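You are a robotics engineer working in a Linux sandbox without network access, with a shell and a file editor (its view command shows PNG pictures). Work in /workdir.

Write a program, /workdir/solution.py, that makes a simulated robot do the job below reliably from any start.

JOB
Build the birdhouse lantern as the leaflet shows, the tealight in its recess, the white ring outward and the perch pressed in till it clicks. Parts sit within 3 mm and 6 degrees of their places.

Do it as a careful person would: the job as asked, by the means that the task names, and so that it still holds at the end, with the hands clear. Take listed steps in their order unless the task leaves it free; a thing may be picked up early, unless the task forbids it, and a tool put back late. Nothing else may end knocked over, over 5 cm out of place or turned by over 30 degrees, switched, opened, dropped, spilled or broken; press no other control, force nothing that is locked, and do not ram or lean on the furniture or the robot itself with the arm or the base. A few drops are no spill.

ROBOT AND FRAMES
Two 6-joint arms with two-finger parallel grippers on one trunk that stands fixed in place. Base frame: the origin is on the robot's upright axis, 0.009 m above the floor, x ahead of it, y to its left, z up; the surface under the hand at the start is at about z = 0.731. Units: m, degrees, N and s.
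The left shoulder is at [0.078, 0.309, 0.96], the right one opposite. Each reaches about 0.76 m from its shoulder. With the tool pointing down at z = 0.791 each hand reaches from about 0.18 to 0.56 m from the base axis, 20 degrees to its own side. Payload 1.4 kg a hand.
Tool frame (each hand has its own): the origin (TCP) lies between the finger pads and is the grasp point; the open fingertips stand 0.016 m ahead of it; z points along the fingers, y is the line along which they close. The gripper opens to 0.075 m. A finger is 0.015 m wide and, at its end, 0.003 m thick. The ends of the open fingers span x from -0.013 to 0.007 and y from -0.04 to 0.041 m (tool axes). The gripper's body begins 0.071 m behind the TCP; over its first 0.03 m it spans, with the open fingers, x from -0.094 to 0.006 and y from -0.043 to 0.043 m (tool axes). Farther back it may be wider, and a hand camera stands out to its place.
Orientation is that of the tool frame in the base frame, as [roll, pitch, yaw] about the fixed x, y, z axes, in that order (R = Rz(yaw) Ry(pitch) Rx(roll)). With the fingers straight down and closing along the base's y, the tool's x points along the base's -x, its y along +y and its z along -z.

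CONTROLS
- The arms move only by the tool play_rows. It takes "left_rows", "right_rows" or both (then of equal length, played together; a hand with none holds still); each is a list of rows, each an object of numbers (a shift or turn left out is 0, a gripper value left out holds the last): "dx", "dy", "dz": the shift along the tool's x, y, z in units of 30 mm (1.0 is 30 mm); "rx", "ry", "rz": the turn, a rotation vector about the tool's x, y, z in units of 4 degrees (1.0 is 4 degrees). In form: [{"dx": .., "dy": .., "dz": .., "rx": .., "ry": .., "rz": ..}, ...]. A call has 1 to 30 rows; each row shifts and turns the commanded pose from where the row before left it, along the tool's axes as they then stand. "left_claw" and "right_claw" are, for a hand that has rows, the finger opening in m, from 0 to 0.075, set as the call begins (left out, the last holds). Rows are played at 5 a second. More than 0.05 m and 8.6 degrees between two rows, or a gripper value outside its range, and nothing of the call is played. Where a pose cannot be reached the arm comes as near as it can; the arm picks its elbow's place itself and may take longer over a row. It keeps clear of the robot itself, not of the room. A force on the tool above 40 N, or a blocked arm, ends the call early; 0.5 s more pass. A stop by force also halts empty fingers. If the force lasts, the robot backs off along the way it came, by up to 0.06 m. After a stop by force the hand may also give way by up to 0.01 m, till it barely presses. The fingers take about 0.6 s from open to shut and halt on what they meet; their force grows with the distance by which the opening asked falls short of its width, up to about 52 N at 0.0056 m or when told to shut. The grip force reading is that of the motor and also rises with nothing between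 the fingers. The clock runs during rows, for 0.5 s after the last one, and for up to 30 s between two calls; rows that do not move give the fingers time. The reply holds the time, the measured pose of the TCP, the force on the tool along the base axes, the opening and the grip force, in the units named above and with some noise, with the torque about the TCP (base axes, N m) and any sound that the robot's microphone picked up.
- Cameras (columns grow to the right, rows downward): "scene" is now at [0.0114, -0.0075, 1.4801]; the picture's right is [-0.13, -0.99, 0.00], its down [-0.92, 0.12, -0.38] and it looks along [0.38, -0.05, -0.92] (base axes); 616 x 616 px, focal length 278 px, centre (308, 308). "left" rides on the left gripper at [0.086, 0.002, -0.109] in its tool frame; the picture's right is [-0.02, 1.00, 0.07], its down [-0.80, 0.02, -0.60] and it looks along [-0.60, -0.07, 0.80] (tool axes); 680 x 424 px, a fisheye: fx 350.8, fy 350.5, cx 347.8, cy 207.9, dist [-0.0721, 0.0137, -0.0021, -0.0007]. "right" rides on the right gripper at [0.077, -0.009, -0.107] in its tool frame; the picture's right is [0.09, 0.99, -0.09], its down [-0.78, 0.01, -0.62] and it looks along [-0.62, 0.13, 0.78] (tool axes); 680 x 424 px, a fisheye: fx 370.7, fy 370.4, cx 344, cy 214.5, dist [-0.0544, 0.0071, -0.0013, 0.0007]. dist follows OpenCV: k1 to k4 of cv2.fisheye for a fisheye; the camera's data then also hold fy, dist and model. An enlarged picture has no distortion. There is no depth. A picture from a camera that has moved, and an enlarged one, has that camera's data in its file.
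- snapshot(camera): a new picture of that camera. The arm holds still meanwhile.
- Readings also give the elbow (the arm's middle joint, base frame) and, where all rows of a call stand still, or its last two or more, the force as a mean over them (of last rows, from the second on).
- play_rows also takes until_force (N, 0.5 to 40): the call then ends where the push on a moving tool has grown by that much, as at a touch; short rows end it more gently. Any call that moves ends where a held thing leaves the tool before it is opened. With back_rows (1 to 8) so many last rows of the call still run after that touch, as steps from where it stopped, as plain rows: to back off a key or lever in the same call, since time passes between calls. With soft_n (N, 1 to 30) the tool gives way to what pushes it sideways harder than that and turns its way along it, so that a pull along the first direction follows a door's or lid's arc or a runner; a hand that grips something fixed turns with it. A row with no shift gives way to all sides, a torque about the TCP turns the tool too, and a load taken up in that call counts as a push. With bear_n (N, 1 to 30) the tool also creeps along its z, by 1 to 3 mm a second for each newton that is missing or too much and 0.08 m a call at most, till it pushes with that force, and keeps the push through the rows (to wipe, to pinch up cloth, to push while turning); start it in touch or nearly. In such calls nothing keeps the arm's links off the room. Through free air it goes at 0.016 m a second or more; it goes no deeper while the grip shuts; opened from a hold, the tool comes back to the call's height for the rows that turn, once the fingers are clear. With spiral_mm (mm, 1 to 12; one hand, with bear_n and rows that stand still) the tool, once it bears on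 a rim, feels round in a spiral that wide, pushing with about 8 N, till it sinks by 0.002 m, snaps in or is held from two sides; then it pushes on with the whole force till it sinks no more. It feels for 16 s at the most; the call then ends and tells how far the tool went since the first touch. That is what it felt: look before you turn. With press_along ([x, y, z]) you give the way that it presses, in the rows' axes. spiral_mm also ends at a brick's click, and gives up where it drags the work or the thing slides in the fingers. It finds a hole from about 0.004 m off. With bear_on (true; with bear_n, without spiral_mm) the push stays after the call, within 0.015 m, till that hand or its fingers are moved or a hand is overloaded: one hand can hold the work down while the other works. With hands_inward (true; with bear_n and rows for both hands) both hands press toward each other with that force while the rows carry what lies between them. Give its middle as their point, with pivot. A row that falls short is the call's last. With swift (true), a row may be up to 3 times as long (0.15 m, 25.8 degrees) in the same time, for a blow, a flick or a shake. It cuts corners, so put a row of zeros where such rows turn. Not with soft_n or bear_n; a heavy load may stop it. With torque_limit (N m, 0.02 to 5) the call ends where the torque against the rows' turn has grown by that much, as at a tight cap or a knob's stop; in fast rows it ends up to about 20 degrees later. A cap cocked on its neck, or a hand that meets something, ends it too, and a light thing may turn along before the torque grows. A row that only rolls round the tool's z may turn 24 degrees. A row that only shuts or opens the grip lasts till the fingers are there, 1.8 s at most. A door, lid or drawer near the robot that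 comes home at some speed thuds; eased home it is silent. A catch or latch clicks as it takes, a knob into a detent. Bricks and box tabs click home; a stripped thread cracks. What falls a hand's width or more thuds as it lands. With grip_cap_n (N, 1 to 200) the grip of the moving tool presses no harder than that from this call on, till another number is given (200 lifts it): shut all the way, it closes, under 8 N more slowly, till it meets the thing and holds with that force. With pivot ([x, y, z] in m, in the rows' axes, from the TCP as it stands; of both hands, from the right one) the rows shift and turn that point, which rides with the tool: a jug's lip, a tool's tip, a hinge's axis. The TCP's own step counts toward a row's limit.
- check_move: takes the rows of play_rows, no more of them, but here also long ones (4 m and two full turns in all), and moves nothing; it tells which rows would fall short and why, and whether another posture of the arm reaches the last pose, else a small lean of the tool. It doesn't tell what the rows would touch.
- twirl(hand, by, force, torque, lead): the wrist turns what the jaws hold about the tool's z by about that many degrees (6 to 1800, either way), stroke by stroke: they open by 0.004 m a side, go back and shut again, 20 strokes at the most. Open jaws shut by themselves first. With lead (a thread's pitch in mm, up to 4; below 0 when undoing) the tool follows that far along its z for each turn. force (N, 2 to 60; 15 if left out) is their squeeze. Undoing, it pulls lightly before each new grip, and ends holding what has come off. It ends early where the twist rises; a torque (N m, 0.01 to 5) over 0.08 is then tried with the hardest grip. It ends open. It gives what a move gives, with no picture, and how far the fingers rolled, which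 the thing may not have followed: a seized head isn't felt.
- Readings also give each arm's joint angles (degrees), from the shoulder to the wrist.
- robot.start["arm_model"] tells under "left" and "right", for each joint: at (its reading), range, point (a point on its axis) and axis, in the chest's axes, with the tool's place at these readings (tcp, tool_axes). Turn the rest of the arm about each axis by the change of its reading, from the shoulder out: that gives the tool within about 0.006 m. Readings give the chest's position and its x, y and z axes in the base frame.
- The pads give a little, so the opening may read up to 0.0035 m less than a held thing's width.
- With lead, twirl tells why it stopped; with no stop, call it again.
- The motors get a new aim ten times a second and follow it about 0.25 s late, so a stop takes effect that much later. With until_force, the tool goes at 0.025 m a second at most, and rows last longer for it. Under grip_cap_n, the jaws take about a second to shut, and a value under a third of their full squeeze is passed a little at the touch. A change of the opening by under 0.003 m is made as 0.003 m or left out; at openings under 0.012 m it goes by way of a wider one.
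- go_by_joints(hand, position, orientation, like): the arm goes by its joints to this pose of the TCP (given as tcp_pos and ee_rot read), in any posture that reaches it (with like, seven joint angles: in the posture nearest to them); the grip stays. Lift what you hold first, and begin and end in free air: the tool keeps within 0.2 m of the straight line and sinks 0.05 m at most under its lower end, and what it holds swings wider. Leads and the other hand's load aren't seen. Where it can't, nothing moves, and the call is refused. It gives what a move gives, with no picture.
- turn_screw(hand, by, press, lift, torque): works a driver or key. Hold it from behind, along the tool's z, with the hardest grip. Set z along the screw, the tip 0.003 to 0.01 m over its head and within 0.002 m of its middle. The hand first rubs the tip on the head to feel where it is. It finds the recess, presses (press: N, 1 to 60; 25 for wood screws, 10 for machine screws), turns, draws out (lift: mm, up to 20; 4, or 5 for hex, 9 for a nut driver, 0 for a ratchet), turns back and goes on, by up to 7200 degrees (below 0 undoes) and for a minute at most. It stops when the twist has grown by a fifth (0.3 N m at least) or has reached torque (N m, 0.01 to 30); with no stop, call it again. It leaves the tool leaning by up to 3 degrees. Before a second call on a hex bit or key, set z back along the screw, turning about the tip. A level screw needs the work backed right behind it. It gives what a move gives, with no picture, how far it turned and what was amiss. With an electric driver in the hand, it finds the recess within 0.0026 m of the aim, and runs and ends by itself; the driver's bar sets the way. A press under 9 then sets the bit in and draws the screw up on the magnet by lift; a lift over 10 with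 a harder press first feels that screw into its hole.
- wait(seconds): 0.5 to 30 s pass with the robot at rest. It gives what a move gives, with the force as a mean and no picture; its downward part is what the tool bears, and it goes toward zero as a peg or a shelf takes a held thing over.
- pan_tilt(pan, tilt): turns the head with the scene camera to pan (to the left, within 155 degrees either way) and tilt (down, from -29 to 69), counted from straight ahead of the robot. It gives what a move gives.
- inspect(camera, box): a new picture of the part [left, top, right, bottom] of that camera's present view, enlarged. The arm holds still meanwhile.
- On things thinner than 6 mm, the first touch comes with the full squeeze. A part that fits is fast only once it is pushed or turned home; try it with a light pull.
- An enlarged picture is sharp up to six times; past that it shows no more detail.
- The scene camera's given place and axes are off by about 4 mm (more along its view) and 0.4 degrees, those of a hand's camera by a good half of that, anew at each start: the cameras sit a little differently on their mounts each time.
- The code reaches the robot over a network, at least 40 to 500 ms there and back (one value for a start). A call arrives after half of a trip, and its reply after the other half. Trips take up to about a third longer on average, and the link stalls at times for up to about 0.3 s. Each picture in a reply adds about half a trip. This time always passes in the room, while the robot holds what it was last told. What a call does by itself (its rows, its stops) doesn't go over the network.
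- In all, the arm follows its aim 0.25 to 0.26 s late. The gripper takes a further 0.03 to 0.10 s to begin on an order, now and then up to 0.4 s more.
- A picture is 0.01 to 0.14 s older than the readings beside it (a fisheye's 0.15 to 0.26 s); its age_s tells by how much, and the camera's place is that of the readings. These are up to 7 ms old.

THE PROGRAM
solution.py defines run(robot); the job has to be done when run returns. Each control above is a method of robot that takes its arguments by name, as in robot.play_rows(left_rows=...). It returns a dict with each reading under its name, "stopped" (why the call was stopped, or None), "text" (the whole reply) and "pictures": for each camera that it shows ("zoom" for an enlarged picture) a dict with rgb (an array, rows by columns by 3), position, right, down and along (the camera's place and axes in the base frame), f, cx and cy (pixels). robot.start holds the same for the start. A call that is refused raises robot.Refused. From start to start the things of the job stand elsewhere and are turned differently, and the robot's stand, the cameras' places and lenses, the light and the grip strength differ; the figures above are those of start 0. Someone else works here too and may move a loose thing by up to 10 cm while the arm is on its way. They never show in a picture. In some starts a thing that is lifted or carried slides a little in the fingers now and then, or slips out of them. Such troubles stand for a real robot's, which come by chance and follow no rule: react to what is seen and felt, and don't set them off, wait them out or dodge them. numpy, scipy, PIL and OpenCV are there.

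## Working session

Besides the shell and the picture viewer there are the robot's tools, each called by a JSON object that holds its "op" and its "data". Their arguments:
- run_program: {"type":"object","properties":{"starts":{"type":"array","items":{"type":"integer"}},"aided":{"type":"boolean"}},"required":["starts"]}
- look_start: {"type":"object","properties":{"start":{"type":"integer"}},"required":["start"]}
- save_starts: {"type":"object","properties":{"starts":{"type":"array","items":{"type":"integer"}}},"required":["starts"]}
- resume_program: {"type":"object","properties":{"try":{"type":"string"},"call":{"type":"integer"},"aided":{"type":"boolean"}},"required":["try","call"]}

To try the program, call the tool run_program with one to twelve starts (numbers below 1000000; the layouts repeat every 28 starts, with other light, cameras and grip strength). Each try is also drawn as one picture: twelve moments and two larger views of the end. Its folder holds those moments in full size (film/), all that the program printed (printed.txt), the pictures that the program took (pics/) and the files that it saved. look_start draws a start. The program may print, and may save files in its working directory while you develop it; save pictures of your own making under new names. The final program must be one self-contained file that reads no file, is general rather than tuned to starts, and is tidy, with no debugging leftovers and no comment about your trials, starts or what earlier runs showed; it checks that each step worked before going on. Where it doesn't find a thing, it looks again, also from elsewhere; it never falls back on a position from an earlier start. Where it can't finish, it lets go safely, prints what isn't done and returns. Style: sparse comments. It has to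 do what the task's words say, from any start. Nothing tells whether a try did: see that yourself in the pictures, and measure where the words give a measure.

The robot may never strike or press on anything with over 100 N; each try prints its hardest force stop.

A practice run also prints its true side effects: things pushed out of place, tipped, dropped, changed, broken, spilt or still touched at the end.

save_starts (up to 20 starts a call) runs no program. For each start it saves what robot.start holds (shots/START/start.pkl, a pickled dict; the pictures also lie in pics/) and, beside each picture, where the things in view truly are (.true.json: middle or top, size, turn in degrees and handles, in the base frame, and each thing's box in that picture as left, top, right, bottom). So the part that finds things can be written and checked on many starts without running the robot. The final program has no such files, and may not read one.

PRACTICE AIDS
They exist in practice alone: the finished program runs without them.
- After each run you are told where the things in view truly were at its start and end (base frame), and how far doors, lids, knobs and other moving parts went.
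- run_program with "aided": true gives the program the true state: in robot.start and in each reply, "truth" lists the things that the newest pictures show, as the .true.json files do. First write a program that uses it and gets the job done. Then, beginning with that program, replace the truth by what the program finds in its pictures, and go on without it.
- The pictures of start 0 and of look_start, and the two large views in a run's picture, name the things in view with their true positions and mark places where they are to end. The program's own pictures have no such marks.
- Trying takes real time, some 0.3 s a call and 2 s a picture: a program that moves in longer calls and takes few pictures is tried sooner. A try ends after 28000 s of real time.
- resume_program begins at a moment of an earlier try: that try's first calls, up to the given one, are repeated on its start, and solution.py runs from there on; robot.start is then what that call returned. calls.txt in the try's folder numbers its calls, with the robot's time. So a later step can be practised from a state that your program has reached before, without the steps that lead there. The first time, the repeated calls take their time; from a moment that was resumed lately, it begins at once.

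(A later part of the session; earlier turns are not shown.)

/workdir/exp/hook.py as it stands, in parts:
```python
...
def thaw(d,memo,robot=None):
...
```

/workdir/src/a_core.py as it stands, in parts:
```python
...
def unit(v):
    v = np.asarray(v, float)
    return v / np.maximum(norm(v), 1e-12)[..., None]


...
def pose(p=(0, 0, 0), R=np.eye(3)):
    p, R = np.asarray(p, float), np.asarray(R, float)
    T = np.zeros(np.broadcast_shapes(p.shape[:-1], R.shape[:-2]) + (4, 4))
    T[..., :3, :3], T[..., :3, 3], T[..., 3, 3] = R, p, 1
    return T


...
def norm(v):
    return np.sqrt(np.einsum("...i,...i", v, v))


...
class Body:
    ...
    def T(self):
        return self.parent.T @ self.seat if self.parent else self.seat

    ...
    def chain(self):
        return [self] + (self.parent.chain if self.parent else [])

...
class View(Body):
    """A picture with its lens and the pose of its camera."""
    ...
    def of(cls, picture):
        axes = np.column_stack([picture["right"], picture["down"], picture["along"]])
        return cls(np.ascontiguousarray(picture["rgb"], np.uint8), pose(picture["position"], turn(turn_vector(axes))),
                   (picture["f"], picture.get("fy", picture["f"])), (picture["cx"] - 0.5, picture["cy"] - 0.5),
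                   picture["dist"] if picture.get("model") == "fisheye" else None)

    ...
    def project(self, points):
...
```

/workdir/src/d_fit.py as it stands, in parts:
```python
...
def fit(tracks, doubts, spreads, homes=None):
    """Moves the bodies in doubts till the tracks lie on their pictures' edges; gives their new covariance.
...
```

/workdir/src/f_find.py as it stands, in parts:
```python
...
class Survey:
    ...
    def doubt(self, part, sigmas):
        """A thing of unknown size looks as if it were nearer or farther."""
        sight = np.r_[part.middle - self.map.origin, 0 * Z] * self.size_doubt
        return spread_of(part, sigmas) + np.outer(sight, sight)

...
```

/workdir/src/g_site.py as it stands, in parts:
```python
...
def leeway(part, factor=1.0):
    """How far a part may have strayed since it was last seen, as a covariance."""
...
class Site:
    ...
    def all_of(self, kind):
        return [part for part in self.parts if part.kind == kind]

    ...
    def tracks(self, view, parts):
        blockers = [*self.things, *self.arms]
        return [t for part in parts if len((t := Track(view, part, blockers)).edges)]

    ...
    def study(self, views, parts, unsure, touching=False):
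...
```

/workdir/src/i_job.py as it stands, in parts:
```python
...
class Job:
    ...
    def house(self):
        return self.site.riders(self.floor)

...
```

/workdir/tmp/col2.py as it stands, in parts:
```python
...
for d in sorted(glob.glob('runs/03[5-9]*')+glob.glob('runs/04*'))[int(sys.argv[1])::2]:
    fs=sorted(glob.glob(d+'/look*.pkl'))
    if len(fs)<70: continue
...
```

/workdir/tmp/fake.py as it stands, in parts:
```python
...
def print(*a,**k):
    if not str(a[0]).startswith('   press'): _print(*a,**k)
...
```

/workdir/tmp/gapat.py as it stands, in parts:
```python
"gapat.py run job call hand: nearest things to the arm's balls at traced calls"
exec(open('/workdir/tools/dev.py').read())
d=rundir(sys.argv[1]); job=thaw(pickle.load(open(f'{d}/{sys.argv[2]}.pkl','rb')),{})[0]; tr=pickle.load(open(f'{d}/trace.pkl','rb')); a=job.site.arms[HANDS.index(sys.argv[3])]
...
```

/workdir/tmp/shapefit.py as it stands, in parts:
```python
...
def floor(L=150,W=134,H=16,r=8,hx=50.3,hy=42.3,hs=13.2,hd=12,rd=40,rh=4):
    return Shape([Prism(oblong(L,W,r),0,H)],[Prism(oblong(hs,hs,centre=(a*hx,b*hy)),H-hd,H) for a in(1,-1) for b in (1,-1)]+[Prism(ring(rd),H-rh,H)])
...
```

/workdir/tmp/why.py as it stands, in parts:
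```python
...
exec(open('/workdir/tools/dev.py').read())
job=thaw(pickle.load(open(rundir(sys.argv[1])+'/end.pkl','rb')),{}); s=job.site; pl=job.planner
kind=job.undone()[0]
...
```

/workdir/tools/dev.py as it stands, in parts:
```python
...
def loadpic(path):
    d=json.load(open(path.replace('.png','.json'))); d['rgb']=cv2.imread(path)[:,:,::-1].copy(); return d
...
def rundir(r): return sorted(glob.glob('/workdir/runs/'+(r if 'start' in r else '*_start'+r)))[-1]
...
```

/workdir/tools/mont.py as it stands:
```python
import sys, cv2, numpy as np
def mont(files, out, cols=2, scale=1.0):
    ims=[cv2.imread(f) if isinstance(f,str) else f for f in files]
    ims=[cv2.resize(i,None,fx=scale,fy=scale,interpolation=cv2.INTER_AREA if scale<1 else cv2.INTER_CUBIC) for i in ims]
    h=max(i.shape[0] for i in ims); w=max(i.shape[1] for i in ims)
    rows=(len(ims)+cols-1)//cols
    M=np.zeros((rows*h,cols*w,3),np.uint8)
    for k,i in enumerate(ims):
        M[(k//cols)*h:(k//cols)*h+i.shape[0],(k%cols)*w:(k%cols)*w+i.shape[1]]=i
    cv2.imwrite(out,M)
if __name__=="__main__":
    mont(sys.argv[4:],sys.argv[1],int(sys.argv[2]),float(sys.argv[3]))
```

```bash
cd /workdir && sed -n 60,200p tools/dev.py | grep -n "def " ; grep -n "def load_look" -A8 tools/dev.py; cat > tmp/roofoff.py <<'E'
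exec(open('/workdir/tools/dev.py').read())
import re
for r in sys.argv[1:]:
    d=rundir(r); files=sorted(glob.glob(d+'/look*.pkl'))[-20:]
    print('==',r)
    for f in files:
        job,a=thaw(pickle.load(open(f,'rb')),{})
        site=job.site; views,parts,unsure=a[:3]; touching=len(a)>3 and a[3]
        roof=site.all_of('roof')[0]
        if roof not in parts or job.floor not in parts: continue
        ridge=job.floor.T[:3,1]; ridge=ridge*np.sign(ridge[abs(ridge).argmax()])
        off=lambda:(roof.origin-job.floor.origin)@ridge*1000
        o0=off()
        try: site.study(views,parts,unsure,True if touching else False)
        except Trouble: pass
        o1=off()
        doubts={arm:arm.doubt([3,3,3,1,1,1]) for arm in site.arms}|{p:leeway(p,1) for p in parts}
        focus=pose(np.mean([p.middle for p in parts],0))
        doubts|={v:v.doubt([0.2,0.2,2,0.3,0.3,0],focus) for v in views if not v.parent}
        if not roof.held: doubts[roof]=roof.doubt([0.6,5,0.4,0.3,0.5,0.7])
        tr=[t for v in views for t in site.tracks(v,parts)]
        C=fit(tr,doubts,(2,1.2,.7,.4,.3)); k=6*list(doubts).index(roof)
        sg=np.sqrt(ridge@C[k:k+3,k:k+3]@ridge)*1000
        print(f[-7:-4],'held' if roof.held else '    ',''.join(v.chain[-1].hand[0] if v.parent else 's' for v in views),'before %.1f after %.1f free %.1f +-%.2f'%(o0,o1,off(),sg),'cos',[round(abs(unit(roof.middle-v.origin)@ridge),2) for v in views], ridge.round(1))
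E
python3 tmp/roofoff.py 059_start75 059_start78
```

```text
1:def shapefit(make,free,items,iters=(2,1.5,1,.7,.5,.3,.3),minsup=0.4,par=None):
38:def rundir(r): return sorted(glob.glob('/workdir/runs/'+(r if 'start' in r else '*_start'+r)))[-1]
39:def load_look(r,n): return thaw(pickle.load(open(rundir(r)+'/look%03d.pkl'%int(n),'rb')),{})
40:def load_survey(f,level=None):
48:def look_items(run,ns,kinds,joint=False,least=0.15):
98:def load_look(r,n): return thaw(pickle.load(open(rundir(r)+'/look%03d.pkl'%int(n),'rb')),{})
99-def load_survey(f,level=None):
100-    f=rundir(f.replace('runs/','')); s=int(f.split('start')[1]); P,sc,z0=truth_parts(s)
101-    if os.path.exists(f+'/data.pkl'):
102-        d=pickle.load(open(f+'/data.pkl','rb')); ps=[d['scene']]+d['tiles']
103-    else: ps=[loadpic(p) for p in sorted(glob.glob(f+'/pics/*.png'))[3:10]]
104-    w,*tiles=[View.of(p) for p in ps]; L=[]
105-    S=Survey([w,*tiles],level or z0,[Part('plate',np.eye(4))]); S.wide=w
106-    return S,L,P,sc,s
== 059_start75
101 held slr before -0.2 after -0.1 free -0.2 +-0.06 cos [np.float64(0.04), np.float64(0.34), np.float64(0.98)] [-0.  1. -0.]
102 held lr before 0.9 after 0.7 free 0.4 +-0.06 cos [np.float64(0.33), np.float64(0.98)] [-0.  1. -0.]
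103 held lr before -0.5 after -0.4 free -0.7 +-0.06 cos [np.float64(0.33), np.float64(0.98)] [-0.  1. -0.]
104      lr before 0.0 after 0.1 free -0.1 +-0.31 cos [np.float64(0.27), np.float64(0.98)] [-0.1  1.  -0. ]
108      slr before 0.1 after 0.7 free 0.9 +-0.28 cos [np.float64(0.03), np.float64(0.98), np.float64(0.0)] [-0.1  1.  -0. ]
109      slr before 0.6 after 0.8 free 1.0 +-0.28 cos [np.float64(0.03), np.float64(0.98), np.float64(0.02)] [-0.  1. -0.]
110      lr before 0.8 after 1.6 free 3.1 +-0.52 cos [np.float64(0.98), np.float64(0.01)] [-0.  1. -0.]
111      slr before 1.9 after 1.4 free 1.6 +-0.29 cos [np.float64(0.03), np.float64(0.98), np.float64(0.01)] [-0.  1. -0.]
112      lr before 1.5 after 2.4 free 3.8 +-0.51 cos [np.float64(0.98), np.float64(0.01)] [-0.  1. -0.]
113      slr before 2.3 after 1.9 free 2.1 +-0.29 cos [np.float64(0.03), np.float64(0.98), np.float64(0.0)] [-0.  1. -0.]
114      lr before 1.9 after 2.3 free 3.9 +-0.55 cos [np.float64(0.98), np.float64(0.01)] [-0.  1. -0.]
115      lr before 2.6 after 2.8 free 4.5 +-0.52 cos [np.float64(0.98), np.float64(0.01)] [-0.  1. -0.]
116      lr before 3.1 after 2.5 free 3.4 +-0.57 cos [np.float64(0.98), np.float64(0.0)] [-0.  1. -0.]
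117      lr before 2.8 after 2.0 free 2.1 +-0.57 cos [np.float64(0.98), np.float64(0.01)] [-0.  1. -0.]
118      lr before 2.0 after 0.9 free 0.6 +-0.55 cos [np.float64(0.98), np.float64(0.01)] [-0.  1. -0.]
119      lr before 1.1 after 0.6 free 0.0 +-0.59 cos [np.float64(0.98), np.float64(0.02)] [-0.  1. -0.]
120      lr before 0.7 after -1.1 free -0.9 +-0.51 cos [np.float64(0.98), np.float64(0.01)] [-0.  1. -0.]
== 059_start78
127 held slr before 0.4 after 0.5 free 0.4 +-0.06 cos [np.float64(0.01), np.float64(0.72), np.float64(0.84)] [-0.1  1.   0. ]
128 held slr before 0.0 after -0.5 free -0.7 +-0.06 cos [np.float64(0.01), np.float64(0.73), np.float64(0.83)] [-0.1  1.   0. ]
129 held lr before 0.1 after 0.8 free 0.7 +-0.06 cos [np.float64(0.73), np.float64(0.83)] [-0.1  1.   0. ]
130 held lr before -0.1 after 0.1 free -0.0 +-0.06 cos [np.float64(0.73), np.float64(0.82)] [-0.1  1.   0. ]
131      lr before 0.0 after 0.5 free 0.3 +-0.25 cos [np.float64(0.65), np.float64(0.82)] [-0.1  1.   0. ]
135      slr before 0.5 after 0.8 free 1.0 +-0.23 cos [np.float64(0.02), np.float64(0.91), np.float64(0.07)] [-0.1  1.   0. ]
136      slr before 0.8 after 0.8 free 0.9 +-0.23 cos [np.float64(0.02), np.float64(0.91), np.float64(0.03)] [-0.1  1.   0. ]
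137      lr before 0.8 after 1.4 free 2.6 +-0.39 cos [np.float64(0.91), np.float64(0.02)] [-0.1  1.   0. ]
138      lr before 1.4 after 1.8 free 2.8 +-0.37 cos [np.float64(0.91), np.float64(0.02)] [-0.1  1.   0. ]
139      lr before 1.9 after 1.6 free 2.4 +-0.37 cos [np.float64(0.91), np.float64(0.02)] [-0.1  1.   0. ]
140      lr before 1.6 after 1.1 free 1.7 +-0.40 cos [np.float64(0.91), np.float64(0.03)] [-0.1  1.   0. ]
141      lr before 1.2 after 1.0 free 1.5 +-0.40 cos [np.float64(0.91), np.float64(0.03)] [-0.1  1.   0. ]
142      lr before 1.0 after -0.0 free 0.2 +-0.41 cos [np.float64(0.91), np.float64(0.04)] [-0.1  1.   0. ]
143      lr before 0.0 after -0.8 free -0.3 +-0.41 cos [np.float64(0.91), np.float64(0.03)] [-0.1  1.   0. ]
```

```bash
cd /workdir && cat tools/look.py; python3 - <<'E'
import json,numpy as np
R=[]
for s in range(28):
    T=json.load(open(f'/workdir/shots/{s}/pics/000_scene.true.json'))['things']
    g=lambda n:[t for t in T if t['name']==n]
    try:
        f=g('birdhouse floor')[0]; sc=(f['size'][0]/0.150+f['size'][1]/0.134)/2
        R.append(np.array(g('roof')[0]['size'])/sc*1000)
    except Exception as e: pass
print(np.mean(R,0),np.std(R,0),len(R)); print(g('roof'))
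E
python3 tools/look.py 059_start75 115
```

```text
"look.py run(start no. or folder) n... [raw] [big] [full] : replays looks with the present code"
import os; os.path.exists("/workdir/tmp/a.png") and os.remove("/workdir/tmp/a.png")
exec(open('/workdir/tools/dev.py').read())
ims=[]; A=sys.argv[2:]; size=800 if 'big' in A else 520
for n in [a for a in A if a.isdigit()]:
    job,(views,parts,unsure,*more)=load_look(sys.argv[1],n); s=job.site
    r=s.study(views,parts,unsure,*more) if 'raw' not in A else {}
    print(n,' '.join('%s%.0f'%(short(p),q*100) for p,q in r.items()))
    for v in views:
        ts=s.tracks(v,parts)
        for t in ts: t.search(0.0003); t.misses()
        print('   ',v.chain[-1].hand[0] if v.parent else 's',' '.join('%s %.0f/%.0f/%.0f'%(short(t.part),t.support*100,t.paint()*100,t.extent*1000) for t in ts))
        ims.append(overlay(v,[] if 'bare' in A else parts,[*s.things,*s.arms],size=size,crop=False if 'full' in A else (unsure if 'near' in A else parts),pad=40))
mont(ims,'/workdir/tmp/a.png',min(len(ims),2 if size>600 else 3))
[151.94330482 125.90197694  75.20033194] [0.32328432 0.34567613 0.29049624] 28
[{'name': 'roof', 'centre': [0.355, 0.176, 0.788], 'size': [0.157, 0.13, 0.078], 'yaw': -87.0, 'tilt': 0, 'foot_top_z': [0.749, 0.827], 'box': [219, 297, 274, 350]}]
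115 flo94 gab68 ent70 low29 pos94 pos91 pos1 roo90 per66 bir*90
    l flo 97/98/379 gab 69/95/261 ent 87/100/21 low 97/0/17 low 100/0/15 pos 95/100/208 pos 94/100/202 roo 100/75/660 per 74/100/40 bir* 93/98/194
    r gab 3/0/26 ent 1/0/11 low 31/100/57 pos 2/100/22 pos 1/100/31 roo 100/85/489 per 1/100/31 tea 1/100/5 bir* 97/51/123
```

```bash
cd /workdir && python3 tools/look.py 059_start75 113 big >/dev/null
```

```text
(no output)
```

View /workdir/tmp/a.png

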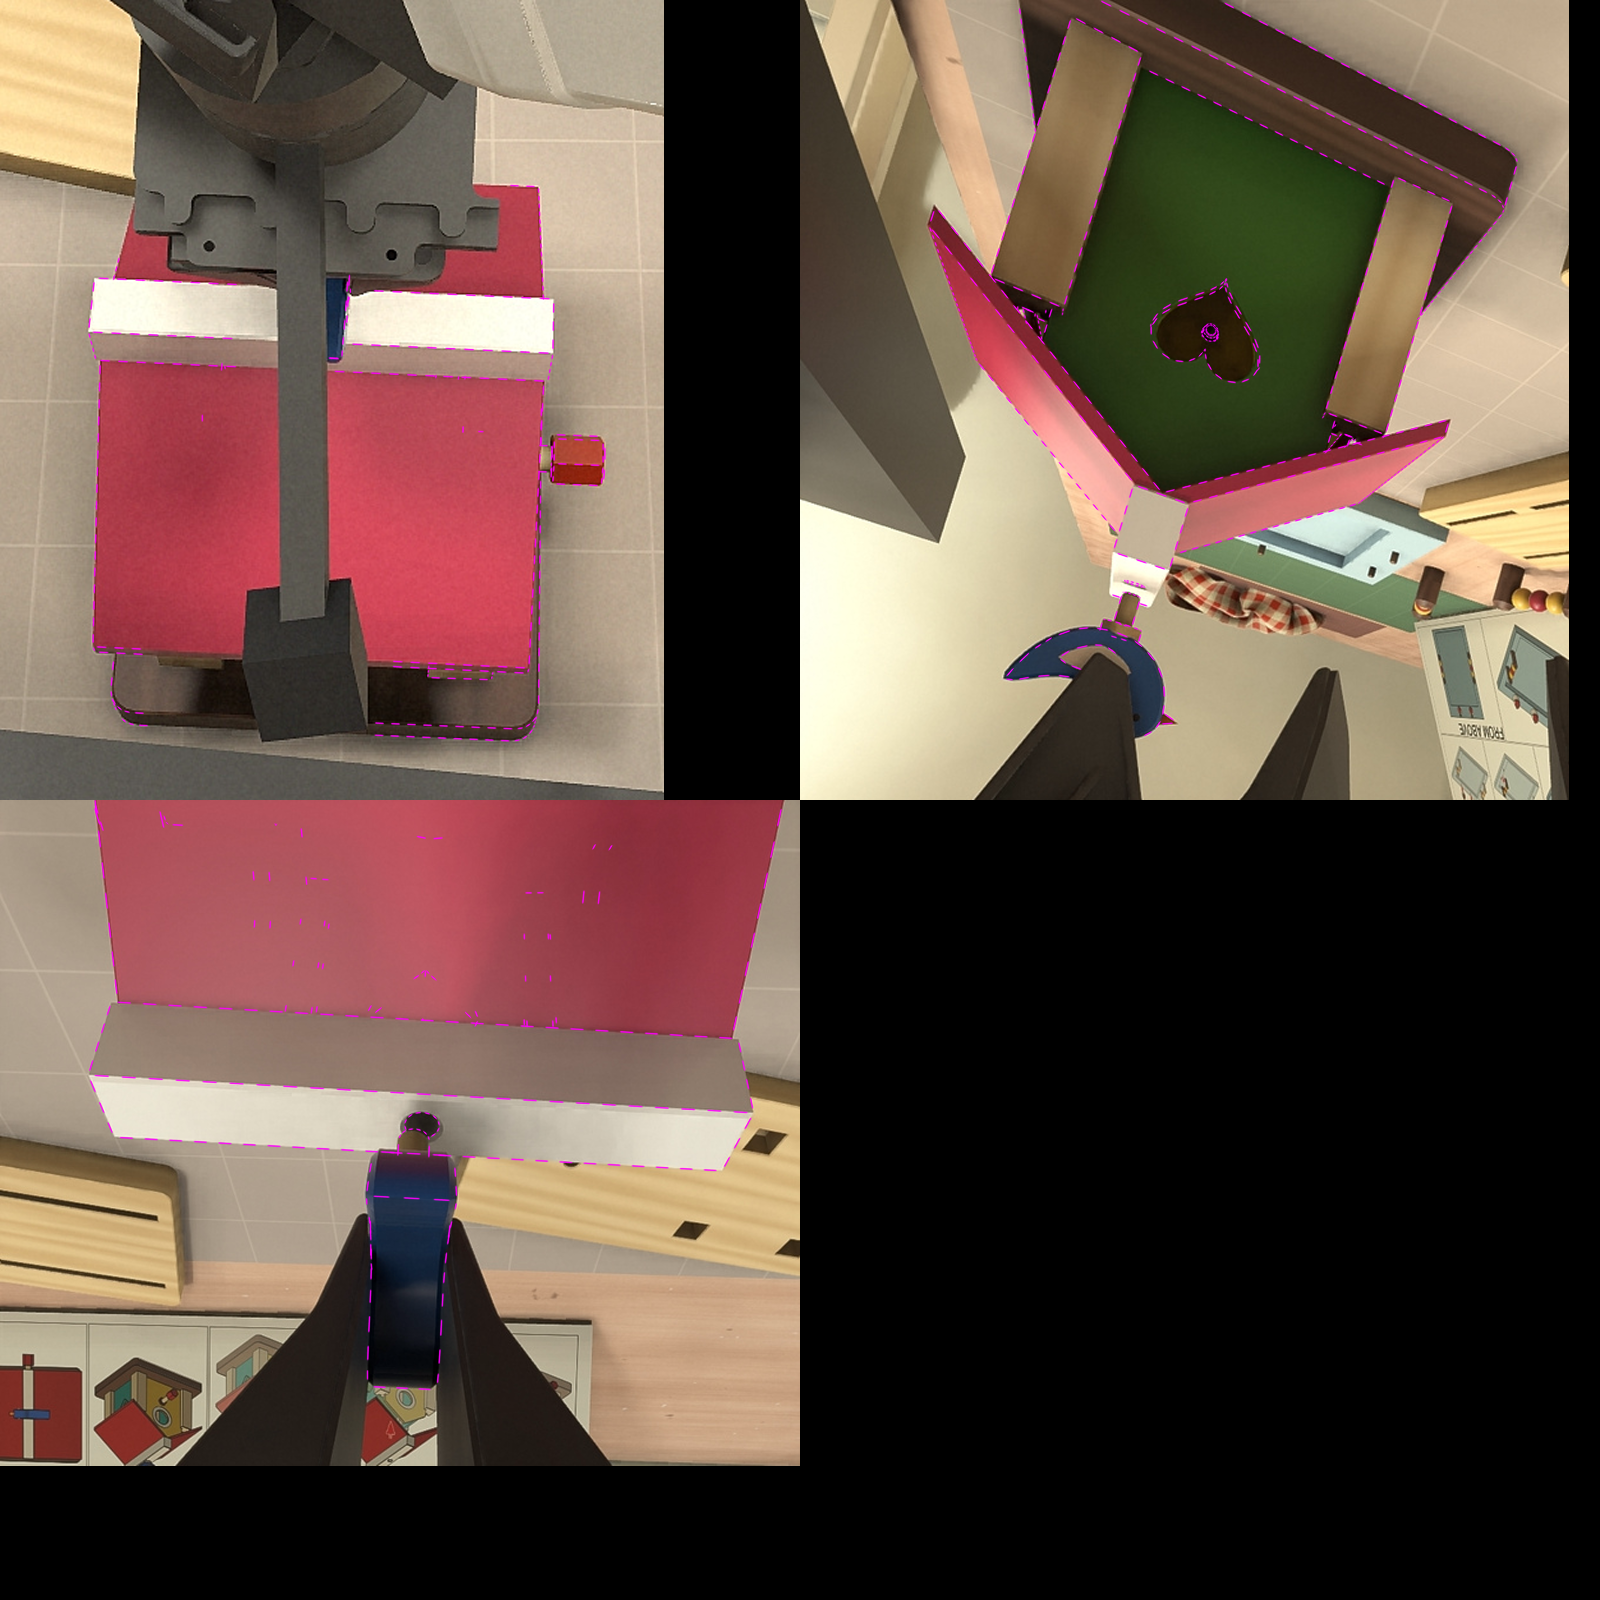

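```bash
cd /workdir && cat > tmp/roofoff2.py <<'E'
exec(open('/workdir/tools/dev.py').read())
def meas(job,views,zs=0.4):
    site=job.site; roof=site.all_of('roof')[0]; parts=[p for p in job.house() if p.kind in('floor','post','roof')]
    if roof.held: parts.append(roof)
    ridge=job.floor.T[:3,1]; ridge=ridge*np.sign(ridge[abs(ridge).argmax()])
    doubts={p:leeway(p,1) for p in parts}
    focus=pose(np.mean([p.middle for p in parts],0))
    doubts|={v:v.doubt([0.2,0.2,2,0.3,0.3,0],focus) for v in views if not v.parent}
    doubts[roof]=roof.doubt([0.6,5,zs,0.3,0.5,0.7])
    tr=[t for v in views for t in site.tracks(v,parts)]
    C=fit(tr,doubts,(3,2,1.2,.7,.4,.3)); k=6*list(doubts).index(roof)
    return '%.1f +-%.2f (%s)'%((roof.origin-job.floor.origin)@ridge*1000,np.sqrt(ridge@C[k:k+3,k:k+3]@ridge)*1000,' '.join('%s%d/%d'%(t.part.kind[:2],t.support*100,t.extent*1000) for t in tr if t.extent>.02)),ridge.round(1)[:2]
for r in sys.argv[1:]:
    d=rundir(r); files=sorted(glob.glob(d+'/look*.pkl'))[-20:]
    print('==',r)
    for f in files:
        job,a=thaw(pickle.load(open(f,'rb')),{})
        views,parts,unsure=a[:3]; roof=job.site.all_of('roof')[0]
        if roof not in parts or job.floor not in parts or views[0].parent: continue
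        print(f[-7:-4],'held' if roof.held else '    ',meas(job,views[:1])[0])
    job=thaw(pickle.load(open(d+'/end.pkl','rb')),{})
    vs=[View.of(loadpic(p)) for p in sorted(glob.glob(d+'/pics/*.png'),key=lambda p:int(os.path.basename(p).split('_')[0]))[-6:]]
    c=job.floor.origin+Z*0.05; vs.sort(key=lambda v:norm(v.project(c)-v.size/2))
    print('END',*meas(job,vs[:1]))
E
python3 tmp/roofoff2.py 059_start{60,61,63,69,75,78,81}
```

```text
== 059_start60
085 held 1.8 +-0.34 (fl90/596 po90/117 po97/95 po86/103 ro99/926)
086 held 1.9 +-0.32 (fl88/592 po95/66 po83/80 po89/69 ro99/927)
096      0.4 +-0.69 (ro93/329)
097      0.4 +-0.62 (fl100/20 ro99/400)
END 0.7 +-0.31 (fl83/579 po95/48 po82/55 po99/48 ro99/1076) [-0.2  1. ]
== 059_start61
102 held -3.0 +-0.44 (fl92/407 po88/125 po82/69 ro99/534)
103 held -0.3 +-0.43 (fl93/393 po93/111 po87/80 ro97/545)
111      1.1 +-0.34 (fl96/385 po96/73 po88/106 ro99/787)
112      0.8 +-0.34 (fl93/385 po96/74 po85/106 ro99/760)
END 0.4 +-0.33 (fl92/385 po95/72 po78/102 ro99/892) [ 1.  -0.1]
== 059_start63
120      0.1 +-0.36 (fl98/407 po100/102 po94/146 ro98/941)
121      0.1 +-0.36 (fl98/416 po100/103 po100/146 ro98/919)
123      -0.0 +-0.36 (fl99/412 po97/103 po100/144 ro99/915)
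125      -0.0 +-0.36 (fl97/412 po97/103 po100/144 ro98/915)
127      -1.2 +-0.37 (fl98/407 po94/99 po100/138 ro98/907)
129      0.3 +-0.36 (fl98/412 po100/103 po100/147 ro99/910)
END 0.4 +-0.36 (fl98/416 po100/103 po98/147 ro99/966) [ 1.  -0.1]
== 059_start69
105 held 2.1 +-0.31 (fl87/601 po95/102 po21/26 po94/109 po91/109 ro99/859)
106 held -0.2 +-0.31 (fl87/592 po94/80 po47/21 po89/47 po85/90 ro99/849)
113      1.3 +-0.33 (fl86/564 po77/48 po83/53 ro94/862)
114      1.3 +-0.33 (fl86/478 po90/64 po75/46 ro97/849)
END 1.0 +-0.32 (fl88/589 po91/64 po64/34 po98/62 ro99/816) [0.2 1. ]
== 059_start75
101 held -0.2 +-0.36 (fl93/321 po97/38 po80/56 ro99/691)
108      0.0 +-0.39 (fl95/191 po97/26 ro98/684)
109      0.7 +-0.40 (fl93/219 po95/26 ro99/655)
111      1.3 +-0.39 (fl89/243 po95/26 ro99/668)
113      1.8 +-0.39 (fl91/248 po95/26 ro99/660)
END -2.7 +-0.37 (fl97/306 po100/25 po83/32 ro97/977) [-0.  1.]
== 059_start78
127 held 0.8 +-0.34 (fl93/392 po92/129 po8/41 po81/130 ro99/779)
128 held -0.3 +-0.33 (fl92/385 po98/74 po4/24 po90/101 po9/27 ro99/775)
135      0.7 +-0.31 (fl98/357 po100/58 po100/43 ro97/751)
136      0.7 +-0.31 (fl97/349 po100/42 po100/50 ro99/731)
END -3.0 +-0.33 (fl91/138 po93/61 po7/21 po82/86 ro100/954) [-0.1  1. ]
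== 059_start81
106 held -9.3 +-0.54 (fl94/578 po91/211 po97/83 po90/165 ro99/617)
107 held -3.2 +-0.53 (fl95/578 po88/185 po91/66 po91/145 ro99/602)
118      -1.4 +-0.33 (fl92/583 po94/158 po100/22 po99/116 ro99/986)
119      -1.1 +-0.34 (fl94/573 po92/158 po91/40 po100/111 ro97/926)
END -1.1 +-0.40 (fl95/282 po96/158 po100/40 po100/40 ro99/1056) [ 0.8 -0.6]
```

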